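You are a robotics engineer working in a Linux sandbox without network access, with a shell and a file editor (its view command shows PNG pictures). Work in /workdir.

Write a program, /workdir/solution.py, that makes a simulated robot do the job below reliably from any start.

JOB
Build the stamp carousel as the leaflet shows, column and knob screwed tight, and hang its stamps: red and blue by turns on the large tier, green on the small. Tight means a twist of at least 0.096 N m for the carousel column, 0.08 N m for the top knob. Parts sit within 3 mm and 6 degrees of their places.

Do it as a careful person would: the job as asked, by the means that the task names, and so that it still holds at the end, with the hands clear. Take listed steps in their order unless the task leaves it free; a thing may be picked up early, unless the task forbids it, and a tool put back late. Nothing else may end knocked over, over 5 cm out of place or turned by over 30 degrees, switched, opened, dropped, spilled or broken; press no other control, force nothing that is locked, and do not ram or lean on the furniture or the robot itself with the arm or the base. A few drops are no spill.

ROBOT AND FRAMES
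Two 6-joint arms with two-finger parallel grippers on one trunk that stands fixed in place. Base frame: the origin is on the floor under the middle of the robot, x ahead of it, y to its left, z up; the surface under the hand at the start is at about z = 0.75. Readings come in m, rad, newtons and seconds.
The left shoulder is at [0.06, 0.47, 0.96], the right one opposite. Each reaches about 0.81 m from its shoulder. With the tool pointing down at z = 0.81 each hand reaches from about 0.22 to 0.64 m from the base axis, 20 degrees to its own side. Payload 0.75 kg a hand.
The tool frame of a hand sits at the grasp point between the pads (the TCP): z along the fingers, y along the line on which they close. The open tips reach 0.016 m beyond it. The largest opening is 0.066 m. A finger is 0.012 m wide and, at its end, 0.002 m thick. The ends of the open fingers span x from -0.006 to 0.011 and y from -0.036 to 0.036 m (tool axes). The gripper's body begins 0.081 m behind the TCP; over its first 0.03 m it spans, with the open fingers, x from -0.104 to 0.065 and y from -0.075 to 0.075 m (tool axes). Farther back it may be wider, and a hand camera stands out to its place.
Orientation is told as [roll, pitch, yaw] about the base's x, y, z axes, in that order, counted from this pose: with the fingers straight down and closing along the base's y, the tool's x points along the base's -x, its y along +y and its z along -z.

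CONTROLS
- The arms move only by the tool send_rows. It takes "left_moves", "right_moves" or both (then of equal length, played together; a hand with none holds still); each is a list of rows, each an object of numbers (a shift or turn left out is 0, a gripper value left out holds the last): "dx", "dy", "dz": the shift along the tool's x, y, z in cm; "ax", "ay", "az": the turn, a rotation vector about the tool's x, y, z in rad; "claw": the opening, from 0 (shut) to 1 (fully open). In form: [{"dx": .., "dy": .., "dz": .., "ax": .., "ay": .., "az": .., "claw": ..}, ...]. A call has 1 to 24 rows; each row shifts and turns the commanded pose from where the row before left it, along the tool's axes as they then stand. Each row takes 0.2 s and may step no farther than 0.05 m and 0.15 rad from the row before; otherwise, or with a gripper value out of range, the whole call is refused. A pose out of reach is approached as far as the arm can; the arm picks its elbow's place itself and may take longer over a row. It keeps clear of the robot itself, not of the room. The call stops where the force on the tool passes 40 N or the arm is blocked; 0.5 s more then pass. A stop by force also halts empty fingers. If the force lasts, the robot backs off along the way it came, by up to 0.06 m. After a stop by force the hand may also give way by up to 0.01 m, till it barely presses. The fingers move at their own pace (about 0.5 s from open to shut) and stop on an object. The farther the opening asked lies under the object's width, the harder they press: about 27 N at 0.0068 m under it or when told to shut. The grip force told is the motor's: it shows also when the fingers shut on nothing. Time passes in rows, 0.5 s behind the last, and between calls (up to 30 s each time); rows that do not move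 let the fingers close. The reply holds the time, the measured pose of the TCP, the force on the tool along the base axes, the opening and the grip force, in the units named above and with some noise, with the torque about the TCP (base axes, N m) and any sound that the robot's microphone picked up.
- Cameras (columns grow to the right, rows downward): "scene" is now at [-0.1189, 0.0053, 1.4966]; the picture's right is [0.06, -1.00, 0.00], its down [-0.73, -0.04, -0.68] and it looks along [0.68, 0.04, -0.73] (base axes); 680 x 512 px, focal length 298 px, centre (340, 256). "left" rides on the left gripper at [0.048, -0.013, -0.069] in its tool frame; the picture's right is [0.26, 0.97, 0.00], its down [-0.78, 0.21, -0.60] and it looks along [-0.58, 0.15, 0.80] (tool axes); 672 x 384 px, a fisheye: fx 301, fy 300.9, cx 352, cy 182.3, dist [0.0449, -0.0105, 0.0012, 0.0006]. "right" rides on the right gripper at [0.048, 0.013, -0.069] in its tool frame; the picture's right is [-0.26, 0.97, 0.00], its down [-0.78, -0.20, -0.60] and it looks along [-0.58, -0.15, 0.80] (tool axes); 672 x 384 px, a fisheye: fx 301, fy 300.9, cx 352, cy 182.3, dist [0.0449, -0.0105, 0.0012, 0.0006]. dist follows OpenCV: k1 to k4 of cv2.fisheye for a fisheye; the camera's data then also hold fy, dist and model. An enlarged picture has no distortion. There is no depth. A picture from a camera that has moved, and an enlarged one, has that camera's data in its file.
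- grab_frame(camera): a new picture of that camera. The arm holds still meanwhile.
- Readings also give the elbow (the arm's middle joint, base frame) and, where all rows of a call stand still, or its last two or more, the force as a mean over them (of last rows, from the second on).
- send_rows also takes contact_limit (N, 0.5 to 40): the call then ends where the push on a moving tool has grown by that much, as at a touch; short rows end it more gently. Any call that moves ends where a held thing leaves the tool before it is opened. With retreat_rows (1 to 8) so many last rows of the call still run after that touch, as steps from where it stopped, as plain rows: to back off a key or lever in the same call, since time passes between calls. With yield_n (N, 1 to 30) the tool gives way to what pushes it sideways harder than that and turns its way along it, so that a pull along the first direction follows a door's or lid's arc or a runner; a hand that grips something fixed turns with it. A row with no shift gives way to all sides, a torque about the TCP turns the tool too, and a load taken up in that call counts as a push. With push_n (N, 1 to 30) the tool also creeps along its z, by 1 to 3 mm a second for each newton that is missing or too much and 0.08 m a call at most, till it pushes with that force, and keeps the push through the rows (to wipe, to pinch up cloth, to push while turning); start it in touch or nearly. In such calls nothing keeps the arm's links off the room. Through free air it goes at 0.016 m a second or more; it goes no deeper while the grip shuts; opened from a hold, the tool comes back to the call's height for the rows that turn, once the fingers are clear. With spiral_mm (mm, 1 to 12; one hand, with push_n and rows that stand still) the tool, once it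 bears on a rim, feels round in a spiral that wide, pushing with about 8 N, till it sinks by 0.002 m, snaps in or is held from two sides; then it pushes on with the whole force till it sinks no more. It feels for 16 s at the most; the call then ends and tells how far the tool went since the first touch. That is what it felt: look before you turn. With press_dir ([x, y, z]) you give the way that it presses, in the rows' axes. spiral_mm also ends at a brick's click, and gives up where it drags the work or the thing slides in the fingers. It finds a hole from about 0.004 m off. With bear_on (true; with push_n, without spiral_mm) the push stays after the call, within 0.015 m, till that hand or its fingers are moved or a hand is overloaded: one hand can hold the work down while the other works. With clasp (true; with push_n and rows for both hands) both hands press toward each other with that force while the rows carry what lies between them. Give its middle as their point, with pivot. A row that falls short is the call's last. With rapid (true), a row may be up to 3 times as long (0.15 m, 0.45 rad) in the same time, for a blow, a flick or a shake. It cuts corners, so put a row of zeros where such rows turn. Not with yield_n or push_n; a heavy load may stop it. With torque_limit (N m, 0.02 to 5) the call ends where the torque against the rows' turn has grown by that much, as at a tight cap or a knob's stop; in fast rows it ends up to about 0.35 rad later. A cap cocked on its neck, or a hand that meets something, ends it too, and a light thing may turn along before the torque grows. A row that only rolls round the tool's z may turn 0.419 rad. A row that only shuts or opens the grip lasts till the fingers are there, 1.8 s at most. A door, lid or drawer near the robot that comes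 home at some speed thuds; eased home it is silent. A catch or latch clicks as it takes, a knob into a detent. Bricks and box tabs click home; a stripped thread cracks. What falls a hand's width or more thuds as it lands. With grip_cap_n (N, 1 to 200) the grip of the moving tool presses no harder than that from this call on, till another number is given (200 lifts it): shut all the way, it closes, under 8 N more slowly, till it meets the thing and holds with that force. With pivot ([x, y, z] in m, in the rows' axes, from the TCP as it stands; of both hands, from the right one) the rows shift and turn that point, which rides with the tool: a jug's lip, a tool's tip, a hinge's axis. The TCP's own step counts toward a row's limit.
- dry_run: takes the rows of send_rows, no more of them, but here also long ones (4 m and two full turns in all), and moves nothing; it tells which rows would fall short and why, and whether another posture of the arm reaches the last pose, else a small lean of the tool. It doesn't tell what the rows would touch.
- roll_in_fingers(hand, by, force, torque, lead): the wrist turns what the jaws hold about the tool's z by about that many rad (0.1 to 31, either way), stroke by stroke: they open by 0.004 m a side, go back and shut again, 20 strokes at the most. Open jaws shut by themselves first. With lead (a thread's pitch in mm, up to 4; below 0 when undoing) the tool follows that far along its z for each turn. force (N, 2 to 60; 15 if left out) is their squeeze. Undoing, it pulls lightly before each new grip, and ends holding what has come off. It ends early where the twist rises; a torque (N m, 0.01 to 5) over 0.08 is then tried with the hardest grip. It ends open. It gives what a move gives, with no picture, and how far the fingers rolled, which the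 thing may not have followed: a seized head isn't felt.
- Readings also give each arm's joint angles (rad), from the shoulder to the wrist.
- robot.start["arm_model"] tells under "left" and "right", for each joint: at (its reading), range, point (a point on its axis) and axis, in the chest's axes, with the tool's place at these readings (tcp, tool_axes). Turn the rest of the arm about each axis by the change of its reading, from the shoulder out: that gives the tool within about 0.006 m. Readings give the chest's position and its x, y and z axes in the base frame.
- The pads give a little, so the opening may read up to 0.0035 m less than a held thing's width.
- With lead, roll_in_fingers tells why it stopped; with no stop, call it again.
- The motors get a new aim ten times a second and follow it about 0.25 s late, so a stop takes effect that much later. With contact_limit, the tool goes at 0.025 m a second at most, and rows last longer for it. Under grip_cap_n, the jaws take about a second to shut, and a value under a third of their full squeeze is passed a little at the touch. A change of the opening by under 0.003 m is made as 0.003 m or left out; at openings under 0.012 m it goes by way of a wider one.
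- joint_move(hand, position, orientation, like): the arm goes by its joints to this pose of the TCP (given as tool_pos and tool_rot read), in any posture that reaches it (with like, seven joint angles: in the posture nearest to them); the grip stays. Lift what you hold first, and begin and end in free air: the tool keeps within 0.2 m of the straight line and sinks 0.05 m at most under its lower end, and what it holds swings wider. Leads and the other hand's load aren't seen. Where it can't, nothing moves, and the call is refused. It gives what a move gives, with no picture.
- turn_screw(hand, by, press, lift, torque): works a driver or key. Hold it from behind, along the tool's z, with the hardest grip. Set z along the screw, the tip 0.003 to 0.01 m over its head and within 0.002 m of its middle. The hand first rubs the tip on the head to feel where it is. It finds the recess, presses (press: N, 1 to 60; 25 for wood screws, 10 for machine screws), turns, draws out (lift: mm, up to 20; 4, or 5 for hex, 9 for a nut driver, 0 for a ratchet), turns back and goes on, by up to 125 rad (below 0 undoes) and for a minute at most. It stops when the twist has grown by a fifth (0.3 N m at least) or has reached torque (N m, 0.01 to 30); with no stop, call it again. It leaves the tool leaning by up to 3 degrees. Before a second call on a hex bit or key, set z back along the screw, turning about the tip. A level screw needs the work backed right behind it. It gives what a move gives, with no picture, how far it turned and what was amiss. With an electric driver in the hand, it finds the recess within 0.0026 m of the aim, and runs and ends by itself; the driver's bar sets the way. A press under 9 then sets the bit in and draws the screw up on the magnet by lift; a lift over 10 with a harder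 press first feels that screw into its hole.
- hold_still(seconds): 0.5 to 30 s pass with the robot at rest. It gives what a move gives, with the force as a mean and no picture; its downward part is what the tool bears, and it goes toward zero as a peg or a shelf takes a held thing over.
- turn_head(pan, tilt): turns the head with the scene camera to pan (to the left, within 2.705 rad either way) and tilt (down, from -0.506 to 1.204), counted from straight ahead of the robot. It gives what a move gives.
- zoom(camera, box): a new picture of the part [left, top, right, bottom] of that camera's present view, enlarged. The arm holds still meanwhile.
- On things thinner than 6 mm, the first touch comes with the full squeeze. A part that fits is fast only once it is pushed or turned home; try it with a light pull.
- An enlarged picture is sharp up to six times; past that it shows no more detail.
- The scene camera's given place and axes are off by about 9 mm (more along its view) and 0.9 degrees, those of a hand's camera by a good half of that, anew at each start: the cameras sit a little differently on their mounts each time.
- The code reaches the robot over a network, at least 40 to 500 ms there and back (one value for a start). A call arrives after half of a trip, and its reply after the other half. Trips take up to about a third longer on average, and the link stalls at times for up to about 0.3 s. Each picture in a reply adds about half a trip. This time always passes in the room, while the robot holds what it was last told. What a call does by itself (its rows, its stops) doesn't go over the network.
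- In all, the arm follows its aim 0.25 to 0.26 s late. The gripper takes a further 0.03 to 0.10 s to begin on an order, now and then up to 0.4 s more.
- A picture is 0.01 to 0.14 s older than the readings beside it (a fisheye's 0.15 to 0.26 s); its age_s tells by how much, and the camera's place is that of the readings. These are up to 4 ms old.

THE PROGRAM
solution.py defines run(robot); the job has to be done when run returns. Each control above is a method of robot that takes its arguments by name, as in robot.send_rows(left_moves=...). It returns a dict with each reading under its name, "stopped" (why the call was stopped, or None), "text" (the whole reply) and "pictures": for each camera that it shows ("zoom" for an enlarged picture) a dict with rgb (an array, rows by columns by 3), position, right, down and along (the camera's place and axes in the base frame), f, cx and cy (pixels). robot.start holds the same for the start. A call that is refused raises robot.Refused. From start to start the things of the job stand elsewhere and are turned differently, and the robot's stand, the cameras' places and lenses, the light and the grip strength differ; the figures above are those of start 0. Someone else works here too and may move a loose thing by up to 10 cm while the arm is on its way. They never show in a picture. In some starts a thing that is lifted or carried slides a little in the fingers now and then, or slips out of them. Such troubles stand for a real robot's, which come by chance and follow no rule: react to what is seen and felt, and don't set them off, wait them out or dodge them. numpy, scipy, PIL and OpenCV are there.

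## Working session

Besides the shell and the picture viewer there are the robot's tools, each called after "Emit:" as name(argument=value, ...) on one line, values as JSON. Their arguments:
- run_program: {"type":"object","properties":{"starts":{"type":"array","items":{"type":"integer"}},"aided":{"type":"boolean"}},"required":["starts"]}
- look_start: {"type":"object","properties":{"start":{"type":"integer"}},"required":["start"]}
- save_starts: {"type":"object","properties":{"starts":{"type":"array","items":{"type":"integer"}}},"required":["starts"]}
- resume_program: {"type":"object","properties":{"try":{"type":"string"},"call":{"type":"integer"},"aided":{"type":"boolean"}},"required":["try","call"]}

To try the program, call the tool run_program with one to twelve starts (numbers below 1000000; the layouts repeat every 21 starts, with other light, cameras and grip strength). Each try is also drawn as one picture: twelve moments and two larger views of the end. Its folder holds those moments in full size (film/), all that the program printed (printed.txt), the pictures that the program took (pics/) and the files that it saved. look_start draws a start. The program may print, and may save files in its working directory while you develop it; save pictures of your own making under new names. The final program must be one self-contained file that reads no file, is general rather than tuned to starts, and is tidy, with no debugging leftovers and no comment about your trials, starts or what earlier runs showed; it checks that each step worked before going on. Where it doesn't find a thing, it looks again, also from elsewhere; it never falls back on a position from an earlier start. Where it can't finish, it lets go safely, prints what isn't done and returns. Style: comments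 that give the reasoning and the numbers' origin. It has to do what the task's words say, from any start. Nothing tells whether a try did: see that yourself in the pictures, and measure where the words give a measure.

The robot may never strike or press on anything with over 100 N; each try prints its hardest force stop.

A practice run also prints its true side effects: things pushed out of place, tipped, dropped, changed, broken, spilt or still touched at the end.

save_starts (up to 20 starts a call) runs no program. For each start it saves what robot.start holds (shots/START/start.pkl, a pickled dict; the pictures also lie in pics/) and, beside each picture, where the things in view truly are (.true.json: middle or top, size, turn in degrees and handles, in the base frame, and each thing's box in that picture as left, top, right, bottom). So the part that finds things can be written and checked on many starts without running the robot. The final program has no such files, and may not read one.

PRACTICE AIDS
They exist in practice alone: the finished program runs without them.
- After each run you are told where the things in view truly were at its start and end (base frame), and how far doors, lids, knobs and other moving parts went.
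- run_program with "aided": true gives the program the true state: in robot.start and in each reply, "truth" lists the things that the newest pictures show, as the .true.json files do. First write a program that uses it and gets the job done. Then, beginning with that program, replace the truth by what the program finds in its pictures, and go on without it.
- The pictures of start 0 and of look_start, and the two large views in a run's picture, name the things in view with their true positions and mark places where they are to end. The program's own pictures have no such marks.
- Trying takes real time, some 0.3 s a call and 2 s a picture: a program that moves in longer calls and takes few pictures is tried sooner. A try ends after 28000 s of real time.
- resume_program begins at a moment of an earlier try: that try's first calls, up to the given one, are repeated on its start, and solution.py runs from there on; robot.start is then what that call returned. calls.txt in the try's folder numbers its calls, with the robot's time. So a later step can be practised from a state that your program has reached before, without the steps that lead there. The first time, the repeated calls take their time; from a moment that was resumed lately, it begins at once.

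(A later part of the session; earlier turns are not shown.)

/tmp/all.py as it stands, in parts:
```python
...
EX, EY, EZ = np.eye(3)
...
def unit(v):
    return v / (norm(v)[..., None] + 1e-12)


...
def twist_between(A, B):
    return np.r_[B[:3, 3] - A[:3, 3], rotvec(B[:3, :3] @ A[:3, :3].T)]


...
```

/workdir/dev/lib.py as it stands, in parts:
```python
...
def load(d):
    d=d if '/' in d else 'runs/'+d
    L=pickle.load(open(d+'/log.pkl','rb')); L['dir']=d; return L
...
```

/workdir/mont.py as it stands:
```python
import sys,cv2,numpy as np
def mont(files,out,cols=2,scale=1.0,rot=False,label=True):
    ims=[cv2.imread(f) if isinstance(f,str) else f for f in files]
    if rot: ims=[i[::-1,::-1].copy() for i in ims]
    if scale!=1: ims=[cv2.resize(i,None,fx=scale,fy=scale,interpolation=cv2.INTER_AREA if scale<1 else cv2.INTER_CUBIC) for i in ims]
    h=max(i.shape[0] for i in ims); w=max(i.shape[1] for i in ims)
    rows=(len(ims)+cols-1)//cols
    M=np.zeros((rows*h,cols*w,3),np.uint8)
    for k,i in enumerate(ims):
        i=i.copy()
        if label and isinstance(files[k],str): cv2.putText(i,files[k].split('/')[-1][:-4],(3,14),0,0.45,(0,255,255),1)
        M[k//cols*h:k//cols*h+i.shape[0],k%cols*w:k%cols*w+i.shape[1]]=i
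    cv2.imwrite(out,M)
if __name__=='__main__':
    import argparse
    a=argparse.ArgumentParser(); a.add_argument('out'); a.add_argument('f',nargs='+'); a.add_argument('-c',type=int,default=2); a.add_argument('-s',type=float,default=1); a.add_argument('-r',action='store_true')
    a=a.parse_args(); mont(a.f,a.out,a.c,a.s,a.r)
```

```bash
cd /workdir && cat src/p7_bench.py; python3 dev/r.py 020_start33 0 60 | grep -i "sleeve\|lookout"| cut -c1-160
```

```text
# --------------------------------------------------------------------------------------
# The workplace: where the board and the parts are, and how an arm gets past them.
# --------------------------------------------------------------------------------------
PLATFORM = np.array([(-0.5, -0.7, 0.6), (0.18, 0.7, 0.833)])    # the robot's deck, base frame
PEGS = Rods(np.array([(110, y, 0, 110, y, 12, 3.5) for y in (250, 313)]) * MM)     # on the board
# Kept clear of: the leaflet, which leans back behind the rail, and the things further back.
BACKDROP = np.array([[(175, -260, -12), (900, 260, 70)], [(188, -260, 70), (900, 260, 150)],
                     [(203, -260, 150), (900, 260, 330)], [(190, -900, -12), (900, -260, 45)],
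                     [(290, -900, -12), (900, 900, 450)]]) * MM
# The room that the finished carousel takes as it spins.
CAROUSEL = Rods(np.array([(0, 0, 0, 0, 0, 91, 88), (0, 0, 91, 0, 0, 160, 62),
                          (0, 0, 160, 0, 0, 190, 15)]) * MM)
LOOSE = spread(np.eye(3) * 0.015, np.eye(3) * 0.04)
SPECK = np.array([0.3 * MM] * 3 + [0.7e-3] * 3)     # no fit to the board is truly better than this


class Part:
    def __init__(self, kind, T, score=1.0):
        self.kind, self.pose, self.score = kind, T, score
        # While it is held: the grip, and its pose in the tool frame as gripped and as last seen.
        self.grip = self.grasp = self.hold = None
        self.stamps = {}                        # on a tier, what hangs in which fork
        self.slack = kind.shape in (COLUMN, KNOB)       # whether it has yet to be screwed tight

    @property
    def middle(self):
        return apply(self.pose, self.kind.middle)

    @property
    def upright(self):
        return self.pose[2, 2] > 0.9

    @property
    def solid(self):
        return self.kind.shape.solid.at(self.pose)


class Spot(Part):
    """A part as imagined somewhere, at a time when the carousel is finished."""


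class Bench:
    def __init__(self, robot):
        self.robot = robot
        self.arms = [Arm(robot, "left"), Arm(robot, "right")]
        self.loose, self.stack = [], []         # the parts that lie about, and those on the base
        self.base = np.eye(4)                   # the robot's base frame in the world
        self.stand = np.eye(4)                  # the pose of the carousel's base
        self.unseen = -1                        # the height up to which unknown things may stand
        self.lens = robot.start["pictures"]["scene"]

    @property
    def fitted(self):
        return self.stack + [stamp for part in self.stack for stamp in part.stamps.values()]

    # ---- the scene camera

    def scene(self, points=None):
        """A view from the scene camera; given points, enlarged to the box round them."""
        if points is None:
            reply = self.robot.grab_frame(camera="scene")
        else:
            whole = View(self.lens, self.base @ told_camera(self.lens))
            pixels = whole.pixels(points)
            half = np.clip(np.ptp(pixels, axis=0) / 2, 40, whole.size / 2)
            middle = np.clip((pixels.min(0) + pixels.max(0)) / 2, half, whole.size - half)
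            reply = self.robot.zoom(camera="scene", box=np.r_[middle - half, middle + half].tolist())
        picture, = reply["pictures"].values()
        view = View(picture, self.base @ told_camera(picture))
        note("look", arm="scene", camera=view.camera)  # dev
        return view

    def mask_deck(self, view, margin):
        deck = box_points(PLATFORM[0] * [0, 1, 0] + [0, 0, 0.82], PLATFORM[1] + margin * EX, 2)
        view.cover(apply(self.base, deck)[None], 1)

    def overview(self, margin):
        """Three enlarged pictures that cover the searched squares and a standing column."""
        views = [self.scene(box_points((-0.18, y - 0.19, -0.012), (0.19, y + 0.19, top), 1))
                 for y, top in ((0.28, 0.1), (-0.04, 0.07), (-0.37, 0.06))]
        for view in views:
            self.mask_deck(view, margin)
        return views

    def find_board(self):
        """Takes the board's frame for the world's."""
        self.base = np.eye(4)
        view = self.scene()
        self.mask_deck(view, 0.02)
        guess = pose(t=(0.42, 0.05, 0.762))     # the table's 0.75 and the board's thickness
        twists = grid((SHIFT_X, 0.008, 24), (SHIFT_Y, 0.008, 40), (TURN_Z, 0.04, 6))
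        support = np.concatenate([scan(BOARD, guess, view, some, 0.008)
                                  for some in np.array_split(twists, 12)])
        fit = max((align(BOARD, moved(guess, twists[k]), [view], LOOSE, 0.02)
                   for k in peaks(support, twists[:, :2], 0.03, 5)), key=merit)
        self.rebase(fit.pose)
        fit = align(BOARD, np.eye(4), self.overview(0.02), LOOSE, 0.008)
        note("board", score=fit.score, base=inv(fit.pose) @ self.base)  # dev
        if fit.score < 0.7:
            raise Trouble("the board with the base isn't to be seen")
        self.rebase(fit.pose)

    def follow_board(self, views):
        """The board is loose. If it has been shifted, the world frame goes with it."""
        flat = spread([0.015 * EX, 0.015 * EY], [0.03 * EZ])
        still = align(BOARD, np.eye(4), views, flat, 3 * MM)
        fit = align(BOARD, locate(BOARD, np.eye(4), views[1], flat, np.zeros(3)).pose, views, flat, 8 * MM)
        fit = fit if fit.score > still.score + 0.05 else still
        note("say", text=f"board {fit.score:.2f} at {(twist_between(np.eye(4), fit.pose) * 1e3).round(1)[[0, 1, 5]]}")  # dev
        if fit.score > 0.6 and norm(apply(fit.pose, BOARD_BOX) - BOARD_BOX).max() > 3 * MM:
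            self.rebase(fit.pose)
            for view in views:
                view.camera = inv(fit.pose) @ view.camera

    def rebase(self, board):
        self.base = inv(board) @ self.base
        for arm in self.arms:
            arm.model.base, arm.model.sightings = self.base, []

    # ---- keeping clear

    def obstacles(self, *but):
        stands = [(*arm.chain.shoulder[:2], 0.8, *arm.chain.shoulder[:2], 1.0, 0.075)
                  for arm in self.arms]
        parts = [part.solid for part in self.loose + self.fitted if part not in but]
        if any(isinstance(part, Spot) for part in but):
            parts.append(CAROUSEL.at(self.stand))
        return Rods.join([BASE.solid.at(self.stand), PEGS, Rods(stands).at(self.base)] + parts)

    def room(self, points, obstacles):
        """How far each point is from the things that stand up from the board and the table."""
        gaps = [box_distance(points, box) for box in (RAIL, *BACKDROP)]
        gaps.append(points[..., 2] - self.unseen)
        gaps.append(box_distance(apply(inv(self.base), points), PLATFORM))
        gaps.append(obstacles.near(points, 0.06).distance(points))
        return np.min(gaps, axis=0)

    @staticmethod
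    def height(points):
        """How far each point is from the board and the table."""
        return np.minimum(box_distance(points, BOARD_BOX), points[..., 2] - BOARD_BOX[0, 2])

    def clearance(self, arm, q, gap, obstacles, load=Rods([])):
        """For each set of angles, the least room round the arm and its load (tool frame). Over the
        board and the table, whose height is well known, 2 mm count as much as 10 mm elsewhere."""
        tools, joints = arm.model.tool(q), arm.model.joints(q)
        own = np.vstack([HAND, finger_points(gap), *load.corners(6), *load.spines(4)])
        links = np.hstack([np.linspace(joints[:, 0], joints[:, 1], 8, axis=1),
                           apply(tools, np.array([(0, 0, -0.17)]))])
        # A thin rod would pass between these points, so its own are tried against the solids.
        thin = Rods(obstacles.rows[(obstacles.radius < 5 * MM) & (obstacles.length > 0.05)])
        rod = np.vstack([*thin.spines(12), thin.rows[:, 3:6] + 10 * MM * thin.axis])
        least = []
        for T, link in zip(tools, links):
            points, local = apply(T, own), apply(inv(T), rod)
            body = np.r_[box_distance(local[:, None], HAND_BOXES.swapaxes(0, 1)).ravel(),
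                         load.distance(local), 1]
            least.append(min(self.room(points, obstacles).min(), 5 * self.height(points).min(),
                             self.room(link, obstacles).min() - 0.035, body.min() - 2 * MM))
        return np.array(least)

    def travel(self, arm, goal, obstacles, gap=None, load=Rods([]), margin=0.012):
        """To a pose in free air: up, across and down; the way across may bow to either side. A
        load goes as low as there is room, so that it has not far to fall if it slips out. An
        empty hand stays over the height of a stamp, in case one has been moved."""
        start = arm.tool
        width = arm.gap if gap is None else max(gap, arm.gap)

        def room(path):
            return self.clearance(arm, path, width, obstacles, load).min()

        ends = [room(arm.model.angles(T)[None]) for T in (start, goal)]
        aside = unit(np.cross(goal[:3, 3] - start[:3, 3], EZ))
        lowest = max(min(start[2, 3], goal[2, 3]), -1 if len(load.rows) else STAMP.height + 0.025)
        # The sizes of the hand and the parts are taken generously, so in the end no room will do.
        for wanted, tightest in ((margin, margin), (margin / 3, margin / 3), (margin / 3, -MM)):
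            for level in lowest + np.arange(0, 0.3, 0.02):
                up, down = (self.way_up(arm, T, level, room, min(end, tightest) - 2 * MM)
                            for T, end in zip((start, goal), ends))
                if not (up and down):
                    break
                first, last = up[-1][-1], down[-1][-1]
                middle = (first + last) / 2
                share = np.linspace(0, 1, int(np.abs(last - first).max() / 0.025) + 6)[:, None]
                for bow in (0, 0.05, -0.05, 0.11, -0.11):
                    bulge = arm.model.angles(shifted(arm.model.tool(middle), bow * aside)) - middle
                    across = first + share * (last - first) + 4 * share * (1 - share) * bulge
                    if arm.model.ease(across).min() > min(0, arm.model.ease(first)) - 0.01 and (
                            room(across) > np.clip(room(across[[0, -1]]) - MM, 0, wanted - 2 * MM)):
                        legs = [*up, across, *[leg[::-1] for leg in down[::-1]]]
                        arm.follow(*[(leg, FAST) for leg in legs if np.ptp(leg, axis=0).max() > 1e-6],
                                   gap=gap)
                        return arm.trim()
        raise Trouble(f"the {arm.name} arm finds no way")

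    def way_up(self, arm, T, level, room, least):
        """Legs of angles from T up to a level, or as far as the arm reaches, with the least room
        asked for. From under a tier, the first leg leads out to one side or back."""
        out = unit((T - self.stand)[:3, 3] * [1, 1, 0])
        along, back = np.cross(EZ, out), -T[:3, 2]
        for by in (0 * out, 0.015 * out, 0.035 * out, 0.07 * back, 0.07 * out, 0.03 * along, -0.03 * along):
            side = shifted(T, by)
            legs = [arm.line(T, side),
                    self.reached(arm, arm.line(side, shifted(side, max(level - side[2, 3], 0) * EZ)))]
            if (not by.any() or arm.model.ease(legs[0]).min() > 0) and room(np.vstack(legs)) >= least:
                return legs
        return []

    @staticmethod
    def reached(arm, path):
        """As much of a path of angles as the arm can be steered along."""
        return path[np.minimum.accumulate(np.r_[True, arm.model.ease(path[1:]) > 0])]

    def withdraw(self, arm):
        """Draws the open hand straight away from what it has held, till it has room."""
        start, obstacles = arm.tool, self.obstacles()
        x, _, z = start[:3, :3].T
        best = -np.inf, None
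        for way in (EZ, -z, unit(EZ - z), unit(x * [1, 1, 0]), unit(-x * [1, 1, 0])):
            path = self.reached(arm, arm.line(start, shifted(start, 0.14 * way)))
            rooms = self.clearance(arm, path, arm.gap, obstacles)
            last = np.minimum(rooms, 0.014).argmax()
            worth = min(rooms[last], 0.014) + 5 * (rooms[:last + 1].min() - rooms[0]) - 1e-4 * last
            best = max(best, (worth, path[:last + 1]), key=lambda found: found[0])
        if len(best[1]) > 1:
            arm.follow((best[1], 2 * SLOW))

    @staticmethod
    def parking(arm):
        """Beside the arm's own shoulder, out of the scene camera's way (base frame)."""
        return pose(tool_axes(arm.side * 0.5, 0), arm.chain.shoulder + (0.17, arm.side * 0.17, 0.12))

    def park(self, arm):
        self.travel(arm, self.base @ self.parking(arm), self.obstacles(), margin=0.025)

    # ---- calibrating an arm

    def viewpoints(self, arm, count):
        """Poses well clear of everything from which the hand camera sees the mat between the
        fingers, as unlike one another in their joint angles as can be."""
        shoulder = apply(self.base, arm.chain.shoulder)
        places = [np.array([x, arm.side * y, z]) for x in (-0.13, -0.06, 0.01)
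                  for y in (-0.06, 0.03, 0.12, 0.21, 0.3) for z in (0.15, 0.21, 0.27)]
        poses = np.array([pose(tool_axes(bearing(place - shoulder) + yaw, lean), place)
                          for place in places for yaw in (-1.3, -0.65, 0, 0.65, 1.3)
                          for lean in (-0.15, 0.2, 0.55)])
        q = arm.model.angles(poses)
        q = q[arm.model.ease(q) > 0.12]
        view = View(arm.lens, arm.model.mount())
        arm.mask_fingers(view, np.eye(4))
        mat = box_points((-0.075, -0.075, 0), (0.075, 0.075, 0), 0.03)
        q = q[view.frames(view.pixels(apply(inv(arm.model.tool(q)), mat))).mean(1) > 0.7]
        q = q[self.clearance(arm, q, OPEN, self.obstacles()) > 0.05]
        chosen = [arm.model.tool(q)[:, 2, 3].argmax()]
        while len(chosen) < count:
            chosen.append(norm((q[:, None] - q[chosen]) * [2, 2, 2, 1, 1, 1]).min(1).argmax())
        return q[chosen]

    @staticmethod
    def sight_fingers(arm, view):
        """Measures where the fingertips are before the hand camera."""
        fingers = finger_shape(arm.gap)
        freedom = spread(np.eye(3) * 6 * MM)
        twists = grid(*[(way, 2 * MM, 6) for way in (SHIFT_X, SHIFT_Y, SHIFT_Z)])
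        support = scan(fingers, arm.tool, view, twists, 2 * MM)
        fit = max((align(fingers, moved(arm.tool, twists[k]), [view], freedom, 2 * MM)
                   for k in peaks(support, twists, 4 * MM, 4)), key=merit)
        show("fingers", view, fingers, fit)  # dev
        if fit.score > 0.6:
            arm.model.tips_seen.append(apply(inv(view.camera) @ fit.pose, ArmModel.TIPS))
        return fit.pose

    def sight_board(self, arm):
        """Measures the hand camera's pose by the board's edges and refits the arm's model."""
        view = arm.look()
        arm.mask_fingers(view, self.sight_fingers(arm, view))
        starts = [np.zeros(6)]
        if len(arm.model.sightings) < 4:        # until then it may be off by 7 degrees
            twists = grid(*[(way, 0.016, 8) for way in (TURN_X, TURN_Y, TURN_Z)])
            support = scan(BOARD, np.eye(4), view, twists, 0.016 * norm(view.eye), view.eye)
            starts += list(twists[peaks(support, twists, 0.035, 4)])
        fit = max((align(BOARD, moved(np.eye(4), twist, view.eye), [view], LOOSE,
                         0.05 * norm(view.eye), view.eye) for twist in starts),
                  key=lambda fit: fit.score * np.sqrt(fit.seen))
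        show("board", view, BOARD, fit)  # dev
        if fit.score > 0.6 and arm.model.tips_seen:
            doubt = LOOSE @ inv(fit.information) @ LOOSE.T + np.diag(SPECK ** 2)
            arm.model.sightings.append((arm.q, inv(fit.pose) @ view.camera,
                                        inv(np.linalg.cholesky(doubt))))
            return arm.model.fit()
        return np.zeros(0)

    def calibrate(self, arm):
        agreeing = 0
        for q in self.viewpoints(arm, 16):
            if self.clearance(arm, q[None], OPEN, self.obstacles())[0] > 0.03:
                self.travel(arm, arm.model.tool(q), self.obstacles(), margin=0.04)
                misses = self.sight_board(arm)
                agreeing = max(agreeing, (misses < 2.5).sum())
                note("calibration", arm=arm.name, misses=misses, errors=arm.model.errors)  # dev
            if agreeing >= 9:
                arm.calibrated = True
                return
        raise Trouble(f"the {arm.name} hand camera doesn't make out the board")
c54 t176 lookout left [-180.  180.  120.] for ['sleeve']
c56 t185 lookout left [-100.  -90.  120.] for ['sleeve']
c60 t204 lookout right [-180. -270.  120.] for ['sleeve']
```

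```bash
cd /workdir && cat src/p5_parts.py src/p6_arm.py
```

```text
# --------------------------------------------------------------------------------------
# The loose parts, and how to find them on the board or on the table round it.
# --------------------------------------------------------------------------------------
BOARD_BOX = np.array([(-125, -345, -12), (156, 345, 0)]) * MM
RAIL = np.array([(148, -345, 0), (156, 345, 15)]) * MM
# The squares that are searched: the board, and the table as far as a part may be moved or roll.
CELLS = np.array([(x, y, 0) for x in range(-170, 191, 60) for y in range(-530, 431, 60)
                  if x < 150 or abs(y) > 340]) * MM


def ground(points):
    """The height of the board or table under these points."""
    low, high = BOARD_BOX
    on_board = ((points[..., :2] > low[:2]) & (points[..., :2] < high[:2])).all(-1)
    return np.where(on_board, 0.0, low[2])


class Kind:
    """A sort of part, of which the leaflet lists so many. It is gripped at the height grip, where
    it is width wide, best with the tool leaning by lean. Besides upright it can rest with its axis
    at these tilts (degrees), the first of which is on its side."""

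    def __init__(self, name, count, shape, grip, width, lean=0.0, tilts=(), hue=None, twin_ends=False):
        self.name, self.count, self.shape = name, count, shape
        self.hue, self.twin_ends = hue, twin_ends
        self.grip, self.width, self.lean = grip * MM, width * MM, lean
        self.middle = shape.height / 2 * EZ
        self.rests = [np.eye(4)]
        for tilt in np.radians(tilts):
            T = pose(turn(tilt * EY)) @ pose(t=-self.middle)
            self.rests.append(shifted(T, -apply(T, shape.corners)[:, 2].min() * EZ))

    def trials(self, rest):
        """How finely to try its place, and the turns about the vertical to try it at."""
        upright = abs(rest[2, 2]) > 0.9
        period = self.shape.period if upright else np.pi * (1 if self.twin_ends else 2)
        arm = max(self.shape.radius, 0 if upright else self.shape.height / 2)
        grain = (5 if arm > 0.05 else 2.5) * MM
        return grain, np.linspace(0, period, int(period * arm / grain / 1.6) + 1, endpoint=False)

    def painted(self, view, points):
        """Whether the view shows this kind's colour at these points, within 32 degrees of hue."""
        if self.hue is None:
            return np.ones(len(points), bool)
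        colour = view.colour(points)
        return colour @ heading(self.hue)[:2] > np.maximum(0.85 * norm(colour), 0.2)

    def colours(self, view, T):
        """Whether a part at T shows its colour near its grip, but for a highlight on it."""
        spots = apply(T, self.grip * EZ) + np.vstack([np.eye(3), -np.eye(3)]) * 6 * MM
        return self.painted(view, spots).mean() > 0.3


def stamp_kind(name, hue):
    return Kind(name + " stamp", 4, STAMP, 55.5, 21.2, lean=0.6, tilts=[92.5], hue=np.radians(hue))


KINDS = {kind.name: kind for kind in (
    Kind("large tier", 1, LARGE_TIER, 12, 24),
    Kind("small tier", 1, SMALL_TIER, 11, 24),
    Kind("column", 1, COLUMN, 75, 8, tilts=[93.8]),
    stamp_kind("red", 25), stamp_kind("blue", 245), stamp_kind("green", 165),
    Kind("knob", 1, KNOB, 15, 29.6, tilts=[90, 54.5, 180]),
    Kind("bush", 2, BUSH, 7.5, 20, tilts=[90], twin_ends=True),
    Kind("sleeve", 1, SLEEVE, 36, 16, tilts=[90], twin_ends=True))}


def clearest(views, point):
    """The view that has the point nearest its middle."""
    return min(views, key=lambda view: np.abs(view.pixels(point) / view.size - 0.5).max())


def search(kind, rests, views, cells, count):
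    """Fits of a part in one of these rests in squares of 6 cm round these points, the best first.
    For each rest, so many of the likeliest places are fitted."""
    fits = []
    for rest in rests:
        grain, turns = kind.trials(rest)
        square = grid((SHIFT_X, grain, round(0.03 / grain)), (SHIFT_Y, grain, round(0.03 / grain)))
        scores, poses = [], []
        for middle in cells * np.array([1, 1, 0]):
            view = clearest(views, middle)
            square[:, 2] = ground(middle + square[:, :3])
            for angle in turns:
                T = pose(turn(angle * EZ), middle) @ rest
                shifts = square[kind.painted(view, apply(T, kind.grip * EZ) + square[:, :3])]
                if len(shifts):
                    support = scan(kind.shape, T, view, shifts, grain, evenly=True)
                    for k in peaks(support, shifts[:, :2], 0.012, 2):
                        scores.append(support[k])
                        poses.append(shifted(T, shifts[k, :3]))
        if scores:
            places = apply(np.array(poses), kind.middle[None])[:, 0]
            freedom = 0.7 * spread([grain * EX, grain * EY], turns[1:2, None] * EZ)
            fits += [locate(kind.shape, poses[k], clearest(views, places[k]), freedom, places[k])
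                     for k in peaks(np.array(scores), places, 0.008, count)]
    corners = kind.shape.corners
    return sorted((fit for fit in fits if all(box_distance(apply(fit.pose, corners), box).min() > -3.5 * MM
                                              for box in (BOARD_BOX, RAIL))), key=evidence, reverse=True)


def best_rest(kind, fit, views):
    """The fit, or a better one about the same place: one rest may pass for another."""
    middle = apply(fit.pose, kind.middle)
    others = [other for other in search(kind, kind.rests, views, middle[None], 2)
              if norm(apply(other.pose, kind.middle) - middle) < kind.shape.height / 2 + 5 * MM]
    return max([fit, *others], key=lambda found: evidence(found) + 0.02 * (found is fit))


# --------------------------------------------------------------------------------------
# Moving an arm. The joints are soft, so a command a few mm beyond a touch presses with a few
# newtons, and the readings tell whether the hand got there.
# --------------------------------------------------------------------------------------
OPEN = 0.066
FAST, SLOW = 0.032, 0.008       # m a row, in free air and near things
# Friction holds each joint within a band round its command (rad; the shoulder's is per metre of
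# reach), and shoulder and elbow sag by an angle for each metre of lever (rad/m).
FRICTION = np.array([2.3, 27, 7.5, 3.7, 4, 3]) * 1e-3
SAG = np.array([0, 53, 27, 0, 0, 0]) * 1e-3


class Trouble(Exception):
    """A step that can't be done as things stand."""


class Rethink(Trouble):
    """A step has to be planned anew, but it is known where everything is."""


# The hand behind the fingers, as boxes in the tool frame: rail, housing and two cameras.
HAND_BOXES = np.array([((-26, -76, -115), (26, 76, -81)), ((-30, -40, -160), (30, 40, -115)),
                       ((-112, -24, -155), (-45, 24, -93)), ((26, -32, -115), (68, 32, -64))]) * MM
HAND = np.vstack([box_points(low, high, 17 * MM) for low, high in HAND_BOXES])
FINGER_SLICES = np.array([np.interp(-np.array([16, 10, 3, -5, -13, -21, -33, -45, -57, -69]) * MM,
                                    -FINGER[:, 0], column) for column in FINGER.T]).T


def finger_points(gap):
    corners = finger_corners(gap, FINGER_SLICES)
    return np.linspace(corners, np.roll(corners, 1, axis=2), 3, endpoint=False).reshape(-1, 3)


class Arm:
    def __init__(self, robot, name):
        self.robot, self.name = robot, name
        self.side = 1 if name == "left" else -1
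        self.chain = Chain(robot.start["arm_model"][name], np.array(robot.start["chest position"]))
        self.take(robot.start)
        self.lens = robot.start["pictures"][name]
        mount = inv(self.chain.tool(self.q)) @ told_camera(self.lens)
        self.model = ArmModel(self.chain, np.eye(4), mount)
        self.aim = self.q                       # the angles that the rows so far add up to
        self.calibrated = False

    def take(self, reply):
        self.reply = reply
        axes = Rotation.from_euler("xyz", reply[self.name + "_tool_rot"]).as_matrix() @ TOOL_DOWN
        self.q = self.chain.angles(pose(axes, reply[self.name + "_tool_pos"]))
        self.gap = reply[self.name + "_finger_gap"]

    @property
    def tool(self):
        return self.model.tool(self.q)

    def body(self):
        """Forearm and hand as a few cylinders, for what they hide from the scene camera."""
        elbow, wrist, _ = self.model.joints(self.q)
        hand = Rods(np.array([(0, 0, 16, 0, 0, -20, 20), (0, 0, -20, 0, 0, -170, 42),
                              (0, -76, -98, 0, 76, -98, 30), (-112, 0, -125, -30, 0, -125, 36),
                              (30, 0, -90, 68, 0, -90, 38)]) * MM)
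        return Rods.join([hand.at(self.tool), Rods([*elbow, *wrist, 0.04])])

    def levers(self, q):
        """How far the arm's weight acts from shoulder and elbow; 1 for the other joints."""
        elbow, wrist, tcp = (self.chain.links(q)[1] - self.chain.shoulder) @ heading(q[0])
        hand = 0.6 * wrist + 0.4 * tcp
        return np.array([1, 0.35 * elbow + 0.65 * hand, hand - elbow, 1, 1, 1])

    def friction(self, q):
        reach = norm((self.chain.links(q)[1][1] - self.chain.shoulder)[:2])
        return FRICTION * [1, reach + 0.05, 1, 1, 1, 1]

    def borne(self, q):
        """The command that holds the arm at these angles against its weight."""
        return q - SAG * self.levers(q)

    def anchor(self, T):
        """Goes by the joints to a pose in the base frame, which also makes the command known."""
        rpy = Rotation.from_matrix(T[:3, :3] @ TOOL_DOWN).as_euler("xyz")
        self.take(self.robot.joint_move(hand=self.name, position=T[:3, 3].tolist(),
                                        orientation=rpy.tolist(),
                                        like=list(self.reply[self.name + "_joint angles"])))
        self.aim = self.chain.angles(T)

    def rows(self, aims):
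        rows = []
        for aim in aims:
            step = twist_between(self.chain.tool(self.aim), self.chain.tool(aim))
            parts = int(max(norm(step[:3]) / 0.046, norm(step[3:]) / 0.14)) + 1
            poses = self.chain.tool(np.linspace(self.aim, aim, parts + 1))
            for D in inv(poses[:-1]) @ poses[1:]:
                values = np.r_[100 * D[:3, 3], rotvec(D[:3, :3])].tolist()
                rows.append(dict(zip(("dx", "dy", "dz", "ax", "ay", "az"), values)))
            self.aim = aim
        return rows

    def send(self, rows, **options):
        for first in range(0, len(rows), 24):
            moves = {self.name + "_moves": rows[first:first + 24]}
            self.take(self.robot.send_rows(**moves, **options))
            note("sent", arm=self.name, aim=self.aim, q=self.q)  # dev
            if self.reply["stopped"] or "out of reach" in self.reply["text"]:
                self.aim = self.borne(self.q)
                return False
        return True

    def timed(self, path, pace):
        """A path of angles as one goal a row, so that the hand goes at that pace."""
        poses = self.chain.tool(path)
        steps = np.maximum(norm(np.diff(poses[:, :3, 3], axis=0)) / pace,
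                           norm(np.diff(poses[:, :3, :3], axis=0).reshape(-1, 9)) / (5 * pace))
        clock = np.r_[0, np.cumsum(steps + 1e-6)]
        ticks = np.linspace(0, clock[-1], int(clock[-1]) + 2)[1:]
        return np.array([np.interp(ticks, clock, angle) for angle in path.T]).T

    def follow(self, *legs, gap=None, keep_pushing=False):
        """Goes along legs of (path, pace). The command leads each moving joint by its friction,
        rests at each corner, and at last falls back so that the joints don't creep on."""
        aims = []
        for path, pace in legs:
            goals = self.timed(path, pace)
            speeds = np.diff(np.vstack([path[:1], goals]), axis=0)
            lead = self.friction(goals[-1]) * np.tanh(speeds / 1e-3)
            aims += [self.borne(goal) + ahead for goal, ahead in zip(goals, lead)]
            aims.append(aims[-1])
        rows = self.rows(aims + [aims[-1]] + [self.borne(path[-1])] * (not keep_pushing))
        if gap is not None:
            rows[0]["claw"] = gap / OPEN
        if not self.send(rows):
            raise Trouble(f"the {self.name} arm was stopped on its way")
        return self.reply

    def line(self, start, end):
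        """The angles along a straight move."""
        twist = twist_between(start, end)
        shares = np.linspace(0, 1, int(max(norm(twist[:3]) / 0.008, norm(twist[3:]) / 0.05)) + 2)
        return self.model.angles(np.array([moved(start, share * twist) for share in shares]))

    def move(self, *poses, pace=SLOW, gap=None):
        """Straight moves through these poses."""
        paths = [self.line(a, b) for a, b in zip((self.tool, *poses), poses)]
        if min(self.model.ease(path).min() for path in paths) < -0.05:
            raise Trouble(f"the {self.name} arm doesn't reach")
        self.follow(*[(path, pace) for path in paths], gap=gap)

    def miss(self, T):
        """From the fingertips to where they would be at T."""
        return apply(T, ArmModel.TIPS) - apply(self.tool, ArmModel.TIPS)

    def trim(self):
        """After a move through free air. Rows only add to the command, so small errors mount up;
        where the arm came to rest tells what the command is, but for a millimetre of friction."""
        self.aim = self.aim + 0.5 * (self.borne(self.q) - self.aim)

    def settle(self, T, aside=1.0 * MM, upright=1.5 * MM):
        """In free air: moves again till the fingertips are that close to T, for the joints come
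        unstuck in jumps of a millimetre or so."""
        for _ in range(6):
            miss = self.miss(T)
            note("settle", arm=self.name, miss=miss, n=_)  # dev
            self.trim()
            if norm(miss[:2]) < aside and abs(miss[2]) < upright:
                break
            self.move(T)

    def grip(self, gap, force=200):
        """Opens the fingers to gap, or with 0 shuts them, no harder than force."""
        self.send([{"claw": gap / OPEN}] + [{"dx": 0.0}] * 2, grip_cap_n=force)

    def look(self):
        reply = self.robot.grab_frame(camera=self.name)
        picture, = reply["pictures"].values()
        self.q = self.chain.angles(told_camera(picture) @ inv(self.model.told_mount))
        view = View(picture, self.model.camera(self.q))
        note("look", arm=self.name, camera=view.camera, tool=self.tool, q=self.q, gap=self.gap)  # dev
        return view

    def mask_fingers(self, view, tool):
        corners = finger_corners(self.gap, FINGER_SLICES)
        slabs = np.concatenate([corners[:, :-1], corners[:, 1:]], axis=2).reshape(-1, 8, 3)
        view.covered[:] = 0
        view.cover(apply(tool, slabs), 2)
```

```bash
cd /workdir && python3 dev/r.py 020_start33 0 100 | grep -i "sleeve\|lookout"| cut -c1-160; for s in 30 33 25 35 24 27 22 8 11 15 17 18; do echo "$s: $(python3 dev/r.py 020_start$s 0 130 | grep -c lookout) lookouts; $(python3 dev/r.py 020_start$s | grep 'found \(sleeve\|column\|knob\)' | cut -d' ' -f1,4- | tr '\n' ';')"; done
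```

```text
c54 t176 lookout left [-180.  180.  120.] for ['sleeve']
c56 t185 lookout left [-100.  -90.  120.] for ['sleeve']
c60 t204 lookout right [-180. -270.  120.] for ['sleeve']
c62 t211 lookout right [ -20. -360.  120.] for ['sleeve']
c65 t223 lookout left [-100.  360.  120.] for ['sleeve']
c67 t230 lookout left [ 60.  90. 120.] for ['sleeve']
c69 t238 lookout left [ 60. -90. 120.] for ['sleeve']
c71 t246 lookout left [-100.   90.  120.] for ['sleeve']
c73 t256 lookout left [ 60. 270. 120.] for ['sleeve']
c76 t270 lookout right [-100. -450.  120.] for ['sleeve']
c78 t279 lookout right [  60. -270.  120.] for ['sleeve']
c81 t291 lookout right [-100. -180.  120.] for ['sleeve']
c82 t291 found sleeve [ 224. -413.   -4.] 0.66 lying
30: 12 lookouts; c9 column [111. 313.  74.] 0.77 ;c9 knob [132. -54.  11.] 0.78 ;c80 sleeve [149. 384.  13.] 0.61 ;c111 knob [ 71. -86.  15.] 0.91 lying;
33: 12 lookouts; c9 column [111. 313.  74.] 0.73 ;c9 knob [ 120. -108.   11.] 0.82 ;c82 sleeve [ 224. -413.   -4.] 0.66 lying;c276 sleeve [164. 353.  13.] 0.71 ;
25: 0 lookouts; c9 column [111. 313.  74.] 0.75 ;c9 knob [ 107. -100.   11.] 0.82 ;c9 sleeve [146. 397.  13.] 0.83 ;
35: 1 lookouts; c9 column [111. 313.  74.] 0.73 ;c9 knob [ 107. -100.   11.] 0.84 ;c52 sleeve [147. 358.  13.] 0.70 ;
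24: 7 lookouts; c9 column [111. 313.  74.] 0.77 ;c9 knob [ 119. -116.   11.] 0.84 ;c69 sleeve [113. 374.  -4.] 0.83 lying;
27: 0 lookouts; c9 column [111. 313.  74.] 0.73 ;c9 knob [123. -78.  11.] 0.90 ;c9 sleeve [138. 367.  13.] 0.81 ;
22: 2 lookouts; c9 column [111. 312.  74.] 0.72 ;c9 knob [ 107. -100.   11.] 0.83 ;c55 sleeve [116. 368.  13.] 0.69 ;
8: 0 lookouts; c9 column [111. 313.  74.] 0.75 ;c9 knob [ 107. -100.   11.] 0.86 ;c9 sleeve [137. 249.  25.] 0.87 ;
11: 0 lookouts; c9 column [111. 313.  74.] 0.76 ;c9 knob [ 132. -125.   11.] 0.86 ;c9 sleeve [111. 377.  13.] 0.84 ;
15: 0 lookouts; c9 column [111. 313.  74.] 0.73 ;c9 knob [ 107. -100.   11.] 0.86 ;c9 sleeve [150. 356.  13.] 0.86 ;
17: 0 lookouts; c9 column [111. 313.  74.] 0.79 ;c9 knob [131. -28.  11.] 0.87 ;c9 sleeve [131. 262.  25.] 0.88 ;
18: 9 lookouts; c9 knob [ 107. -100.   11.] 0.85 ;c9 sleeve [134. 255.  25.] 0.85 ;c71 column [111. 312.  74.] 0.73 ;
```

```bash
cd /workdir && cat > /tmp/t.py <<'E'
exec(open('/workdir/dev/lib.py').read())
rows=[]
for d in sorted(glob.glob('runs/020_start*')):
    L=load(d); log=[l for l in L['log'] if l['tag'] in('resting','say','held')]
    for i,l in enumerate(log):
        if l['tag']=='say' and l['text'].startswith('in fork') and log[i-1]['tag']=='resting' and 'tier' in log[i-1]['name'] and log[i+1]['tag']=='resting':
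            a,b=log[i-1],log[i+1]; st=log[i+2]
            x=unit((st['was']-a['was'])[:3,3]*[1,1,0]); y=np.cross(EZ,x); R=np.array([x,y,EZ])
            sa=R@(a['now']-a['was'])[:3,3]*1e3; sb=R@(b['now']-b['was'])[:3,3]*1e3
            rows.append((a['name'][0]=='s',*sa,*sb,np.degrees(twist_between(b['was'],b['now'])[5]),b['seen'],b['score']))
R=np.array(rows)
for k in (0,1):
    r=R[R[:,0]==k]; print('small' if k else 'large',len(r)); print(' mean',r[:,1:].mean(0)); print(' sd',r[:,1:].std(0)); print(' sd of before-after',(r[:,1:4]-r[:,4:7]).std(0),np.abs(r[:,1:4]-r[:,4:7]).max(0))
    print(' corr rot_after with lateral(before-after)',np.corrcoef(r[:,7],r[:,2]-r[:,5])[0,1],' with before',np.corrcoef(r[:,7],r[:,2])[0,1],' with after',np.corrcoef(r[:,7],r[:,5])[0,1])
E
python3 /tmp/t.py
```

```text
large 96
 mean [-0.52 -0.12  0.12 -0.54 -0.1   0.13  0.13  0.64  0.69]
 sd [1.33 0.91 0.39 1.3  0.79 0.35 1.12 0.08 0.06]
 sd of before-after [0.82 0.48 0.33] [2.59 1.92 0.89]
 corr rot_after with lateral(before-after) 0.25581495437422874  with before 0.31898934087383557  with after 0.21307699524717064
small 48
 mean [-0.76 -0.29  0.02 -0.95 -0.27  0.02  0.36  0.74  0.7 ]
 sd [1.39 1.24 0.31 1.22 1.07 0.4  2.6  0.06 0.06]
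 sd of before-after [1.25 0.86 0.41] [3.77 3.01 0.94]
 corr rot_after with lateral(before-after) 0.46725363416793136  with before 0.5643849000550676  with after 0.2811073530349567
```

```bash
cd /workdir && cat src/p2_shapes.py | sed -n 1,191p | grep -n "class \|def \|^[A-Z_]* *=" ; sed -n '/^def tier/,/^LARGE/p;/^def fork/,/^$/p' src/p2_shapes.py; cat dev/ed.py; cat src/z_dev.py; cat dev/plan_all.py
```

```text
7:class Lathe:
10:    def __init__(self, profile, bore=0.0, smooth=()):
19:    def outline(self, eye, step):
40:class Prism:
43:    def __init__(self, polygon, height, core, solid):
50:    def outline(self, eye, step):
66:class Lines:
70:    def __init__(self, ends):
73:    def outline(self, eye, step):
77:class Placed:
80:    def __init__(self, shape, T):
84:    def outline(self, eye, step):
88:class Shape:
91:    def __init__(self, *pieces, period=0.0):
100:    def corners(self):
104:    def outline(self, eye, step):
109:def tier_shape(forks, seat, disc, height):
126:def board_shape():
137:def finger_shape(gap):
145:BOARD = board_shape()
146:BASE = Shape(Lathe([(62, 4.4), (61.3, 9.9), (46, 15.9), (17.7, 20), (14.6, 26.6), (3.9, 27),
148:HEXAGON = Prism([12.7 * heading(k * np.pi / 3)[:2] for k in range(6)], 31,
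150:COLUMN = Shape(Placed(HEXAGON, pose(t=MM * EZ)),
153:BUSH = Shape(Lathe([(9.7, 0), (9.7, 10)], bore=4.25))
154:SLEEVE = Shape(Lathe([(8, 0), (8, 50)], bore=4.3))
155:KNOB = Shape(Lathe([(3, 0), (8.1, 0), (8.1, 5.5), (14.8, 9.3), (14.8, 17.7), (13, 22)], smooth=(4,)))
156:STAMP = Shape(Lathe([(12.9, 1.5), (12.9, 12.4), (11.7, 13.5), (7.1, 13.5), (7.1, 16), (4.4, 21.5),
159:LARGE_TIER = tier_shape(forks=8, seat=70, disc=33, height=19)
160:SMALL_TIER = tier_shape(forks=4, seat=44, disc=21, height=17)
164:FINGER = np.array([(16, -3, 8, 0, 2), (-20, -16, 15, 3.5, 18), (-45, -25, 28, 4, 28),
168:def finger_corners(gap, sections=FINGER):
176:class Fingers:
180:    def __init__(self, tool, gap):
184:    def hides(self, points, eye, margin):
def tier_shape(forks, seat, disc, height):
    """A hub on a plate with forks; a stamp hangs in each at the radius seat."""
    side = [(np.sqrt(disc ** 2 - 36) - seat, 6), (-15, 6), (-9, 10.5), (17, 10.5), (17, 7.7),
            (12.2, 5.5), (-2.3, 5.5), (-5, 2.3)]
    fork = [(seat + x, -y, 0) for x, y in side] + [(seat + x, y, 0) for x, y in side[::-1]]
    fork.append(disc * heading(np.pi / forks))
    bars = [(disc, 0, 1.5, seat - 5, 0, 1.5, 6), (seat - 15, -8, 2, seat + 17, -8, 2, 2.7),
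            (seat - 15, 8, 2, seat + 17, 8, 2, 2.7)]
    turns = [pose(turn(EZ * 2 * np.pi * k / forks)) for k in range(forks)]
    middle = [(0, 0, 0, 0, 0, 3, disc)]
    plate = Prism(np.vstack([apply(T, np.array(fork))[:, :2] for T in turns]), 3,
                  core=[(0, 0, 0, 0, 0, 3, disc - 1)],
                  solid=np.vstack([middle] + [Rods(bars).at(T).rows for T in turns]))
    hub = Lathe([(12, 3), (12, height - 1), (11, height)], bore=4.3, smooth=(1,))
    return Shape(plate, hub, period=2 * np.pi / forks)


def board_shape():
    """The board with the rail along its back, the mat, and the carousel's base on the mat."""
    front, rail, back, half = -125, 147.8, 156, 345
    ends = [[(x, -half, z), (x, half, z)]
            for x, z in ((front, 0), (rail, 0), (rail, 14.5), (back, 14.5))]
    ends += [[(front, y, 0), (rail, y, 0)] for y in (-half, half)]
    mat = [(75, 75, 1), (-75, 75, 1), (-75, -75, 1), (75, -75, 1)]
    return Shape(Lines(ends + list(zip(mat, mat[1:] + mat[:1]))),
                 Lathe([(62, 4.4), (61.3, 9.9), (46, 15.9)]))


def finger_shape(gap):
    """The edges of both fingers that the hand camera sees against the room (tool frame)."""
    edges = np.array([[(7.3, -0.2, 16), (13.2, 3.2, -15)], [(-2.5, -0.3, 16), (-20.6, 4.9, -35)],
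                      [(7.4, 1.4, 16), (12.7, 14.3, -12)], [(7.3, -0.2, 16), (-2.5, -0.3, 16)]])
    edges[..., 1] += gap / MM / 2
    return Shape(Lines(np.vstack([edges, edges * [1, -1, 1]])))


BOARD = board_shape()
BASE = Shape(Lathe([(62, 4.4), (61.3, 9.9), (46, 15.9), (17.7, 20), (14.6, 26.6), (3.9, 27),
                    (3.9, 33), (2.9, 35)], smooth=(3, 6)))
HEXAGON = Prism([12.7 * heading(k * np.pi / 3)[:2] for k in range(6)], 31,
                core=[(0, 0, 0, 0, 0, 31, 11)], solid=[(0, 0, -1, 0, 0, 32, 12.7)])
COLUMN = Shape(Placed(HEXAGON, pose(t=MM * EZ)),
               Lathe([(4, 33), (4, 140.3), (2.9, 140.8), (2.9, 147.3), (1.8, 149)], smooth=(2, 3)),
               period=np.pi / 3)
BUSH = Shape(Lathe([(9.7, 0), (9.7, 10)], bore=4.25))
SLEEVE = Shape(Lathe([(8, 0), (8, 50)], bore=4.3))
KNOB = Shape(Lathe([(3, 0), (8.1, 0), (8.1, 5.5), (14.8, 9.3), (14.8, 17.7), (13, 22)], smooth=(4,)))
STAMP = Shape(Lathe([(12.9, 1.5), (12.9, 12.4), (11.7, 13.5), (7.1, 13.5), (7.1, 16), (4.4, 21.5),
                     (4.4, 46.5), (10, 46.5), (10.9, 47.5), (10.9, 58.5), (6.3, 65.2), (2, 65.5)],
                    smooth=(2, 4, 5, 7, 8, 9, 10, 11)))
LARGE_TIER = tier_shape(forks=8, seat=70, disc=33, height=19)
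def sub(f,a,b):
    f='/workdir/src/'+f if '/' not in f else f
    s=open(f).read(); assert s.count(a)==1,(f,s.count(a),a); open(f,'w').write(s.replace(a,b))
def between(f,a,b,new):
    """replace from the start of a up to the start of b (b=None: to the end)"""
    f='/workdir/src/'+f if '/' not in f else f
    s=open(f).read(); assert s.count(a)==1,(f,s.count(a),a); i=s.index(a); j=len(s) if b is None else s.index(b,i+1)
    open(f,'w').write(s[:i]+new+s[j:])


# ---- development hooks (left out of the final program)
import pickle, time, traceback, os
LOG = []; COUNT = dict(call=0, pic=0, t=0.0, show=0); T0 = time.time()
def note(tag, **kw):
    LOG.append(dict(tag=tag, call=COUNT['call'], pic=COUNT['pic'], t=COUNT['t'], real=time.time() - T0, **pickle.loads(pickle.dumps(kw))))
def show(tag, view, shape, fit, size=360):
    P, uv, _ = view.trace(shape, fit.pose, 3); uv = uv[view.sees(P)]
    note('fit', what=tag, pose=fit.pose, score=fit.score, seen=fit.seen, camera=view.camera, n=COUNT['show'])
    if not len(uv): uv = np.array([[0, 0], view.size])
    c = (uv.min(0) + uv.max(0)) / 2; s = size / ((uv.max(0) - uv.min(0)).max() * 1.25 + 20)
    M = np.array([[s, 0, size / 2 - s * c[0]], [0, s, size / 2 - s * c[1]]])
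    im = cv2.warpAffine((255 * (view.rgb[:, :, ::-1] / 255.) ** 0.7).astype(np.uint8), M, (size, size), flags=cv2.INTER_CUBIC)
    for p in uv @ M[:, :2].T + M[:, 2]: cv2.circle(im, (int(round(p[0])), int(round(p[1]))), 1, (255, 0, 255), -1)
    cv2.putText(im, f"{COUNT['show']} c{COUNT['call']} {tag} {fit.score:.2f} {fit.seen:.2f}", (3, 14), 0, 0.45, (0, 255, 255))
    SHOWN.append(cv2.imencode('.jpg', im, [1, 85])[1]); COUNT['show'] += 1
SHOWN = []
class Logged:
    def __init__(s, robot): s._r = robot; s.start = robot.start; s.Refused = robot.Refused
    def __getattr__(s, name):
        def call(**kw):
            r = getattr(s._r, name)(**kw); COUNT['call'] += 1; COUNT['pic'] += len(r.get('pictures') or {}); COUNT['t'] = r.get('t', COUNT['t'])
            note('call', name=name, kw=kw, reply={k: (v if k != 'pictures' else {c: {a: b for a, b in p.items() if a != 'rgb'} for c, p in v.items()}) for k, v in r.items()})
            return r
        return call
def logged(main):
    def run(robot):
        proxy = Logged(robot)
        try: main(proxy)
        except Exception: tb = traceback.format_exc(); note('crash', text=tb); print(tb.strip().split('\n')[-1], [x.split(', in ')[1] for x in tb.split('\n') if ', in ' in x][2:])
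        finally:
            start = {k: (v if k != 'pictures' else {c: {a: b for a, b in p.items() if a != 'rgb'} for c, p in v.items()}) for k, v in proxy.start.items()}
            pickle.dump(dict(log=LOG, shown=SHOWN, start=start), open('log.pkl', 'wb'))
    return run
def checkpoint(b, label):
    pack = lambda p: dict(name=p.kind.name, pose=p.pose, score=p.score, slack=p.slack, stamps={k: pack(s) for k, s in p.stamps.items()})
    note('state', label=label, state=dict(base=b.base, stand=b.stand, loose=[pack(p) for p in b.loose], stack=[pack(p) for p in b.stack], busy=b.busy and b.busy.name,
         arms=[dict(aim=a.aim, errors=a.model.errors, sightings=a.model.sightings, tips=a.model.tips_seen, reply={k: v for k, v in a.reply.items() if k != 'pictures'}) for a in b.arms]))
def restore(robot, blob, cls):
    import base64, zlib
    d = pickle.loads(zlib.decompress(base64.b64decode(blob))) if isinstance(blob, str) else blob
    start, s = d['start'], d['state']
    for c, p in start['pictures'].items(): p['rgb'] = np.zeros((512, 680, 3) if c == 'scene' else (384, 672, 3), np.uint8)
    robot.start = start
    b = cls(robot); b.base, b.stand = s['base'], s['stand']
    def unpack(x):
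        p = Part(KINDS[x['name']], x['pose'], x['score']); p.slack = x['slack']; p.stamps = {k: unpack(y) for k, y in x['stamps'].items()}; return p
    if 'fitted' in s:
        old = lambda ps, x, slack: dict(name=x[0], pose=x[1], score=x[2], slack=slack and x[0] in ('column', 'knob'), stamps={k: old(ps, ps[i], False) for k, i in x[4].items()})
        s['loose'], s['stack'] = [old(s['loose'], x, True) for x in s['loose']], [old(s['fitted'], x, False) for x in s['fitted'][:7]]
    b.loose, b.stack = [unpack(x) for x in s['loose']], [unpack(x) for x in s['stack']]
    for a, x in zip(b.arms, s['arms']):
        a.aim, a.model.errors, a.model.sightings, a.model.tips_seen, a.model.base = x['aim'], x['errors'], x['sightings'], x['tips'], b.base
        a.take(x['reply']); a.calibrated = True
        if len(a.model.errors) < 23: a.model.errors = np.r_[a.model.errors, 0, 0, 0]; a.model.fit()
        if a.name == s['busy']: b.busy = a
    return b
STATE, STOP = None, 99
def where(arm, part, tag):
    P = arm.tool @ part.hold; r = arm.reply
    note('where', what=tag, p=P[:3, 3] * 1000, axis=P[:3, 2], f=r[arm.name + '_force'], tq=r[arm.name + '_ft_torque'], gap=arm.gap, q=arm.q, text=r['text'], stopped=r['stopped'])
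def peek(b, z0=0.0, z1=0.2, r=0.05):
    v = b.scene(box_points((-r, -r, z0), (r, r, z1), 1)); im = v.rgb[:, :, ::-1].copy()
    cv2.putText(im, f"{COUNT['show']} c{COUNT['call']}", (3, 14), 0, 0.45, (0, 255, 255))
    SHOWN.append(cv2.imencode('.jpg', cv2.resize(im, (478, 360), interpolation=cv2.INTER_AREA)[:, 59:419], [1, 85])[1]); note('fit', what='peek', score=0, seen=0, n=COUNT['show']); COUNT['show'] += 1
"""whole job on the stand-in for stored layouts"""
exec(open('/workdir/dev/lib.py').read()); exec(open('/workdir/dev/fake.py').read())
blind(); SAG*=0; FRICTION*=0
_sw=Builder.sweep
def sweep(s,arm,*a,**k):
    _sw(s,arm,*a,**k); shut=arm.gap<.03
    if shut and len(s.stack)==7: s.turned=getattr(s,'turned',0)+a[2]-a[1]; return .2*(s.turned>36)
    return .3*shut
Builder.sweep=sweep
Builder.check_seat=Builder.sight_stand=Hanger.sight_tiers=Hanger.portrait=lambda *a,**k:None
Hanger.sight_tier=lambda s,t,v,d:np.zeros(3)
Hands.clasp=lambda s,arm,part,w:arm.grip(0)
_miss=Arm.miss
Arm.miss=lambda arm,T:_miss(arm,T)*[1,1,0]
locate=lambda shape,T,*a,**k:Fit(T,1,1,1,100,None)
def layout(n):
    d=pickle.load(open(f'dev/lay{n}.pkl','rb')); F=Fake(pickle.load(open(f'shots/{n}/start.pkl','rb'))); b=Job(F); b.base=d['base']
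    for a in b.arms: a.model.base=b.base; a.anchor(b.parking(a))
    for k,T,s in d['parts']:
        if k=='column': T=pose(t=(.111,.313,0))
        if k=='sleeve' and n in(12,14): T=pose(t=(.135,.38,-.012))
        if k=='sleeve' and n==3: T=shifted(T,[0,.002,0])
        b.loose.append(Part(KINDS[k],T,s))
    def width(name):
        a=[a for a in b.arms if a.name==name][0]; p=apply(a.chain.tool(a.q),PAD); p=apply(b.base,p)
        return min([(q.solid.distance(p),q.kind.width) for q in b.loose+b.fitted if q.solid.distance(p)<.003],default=(0,0))[1]
    F.width=width; return F,b
def play(F,b,n=''):
    out=[]; t0=time.time()
    try:
        while b.undone():
            LOG.clear(); t=F.t; b.step(); b.tried=[]
            s=''
            for l in LOG:
                if l['tag']=='plan': s+=f" {l['name'][:3]}:"+(f"{l['arm'][0]}{np.degrees(np.arctan2(-l['hold'][0,2],-l['hold'][2,2])):.0f}({l['cost']:.1f})" if l['arm'] else 'NONE')
                if l['tag']=='say' and l['text'].startswith('pushed'): s+=' p'+l['text'].split('with ')[1][0]
                if l['tag']=='say' and l['text'].startswith(('reloc','turning')): s+=' ['+l['text']+']'
            out.append(s+f' {F.t-t:.0f}s')
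    except Trouble as e: out.append(f' TROUBLE {e} '+str([x.split(', in ')[1] for x in traceback.format_exc().split('\n') if ', in ' in x][1:]))
    print(n,f'{F.t:.0f}s {F.calls} calls cpu {time.time()-t0:.0f}:',','.join(out),flush=True)
if __name__=='__main__':
  for n in map(int,sys.argv[1:]): play(*layout(n),n)
```

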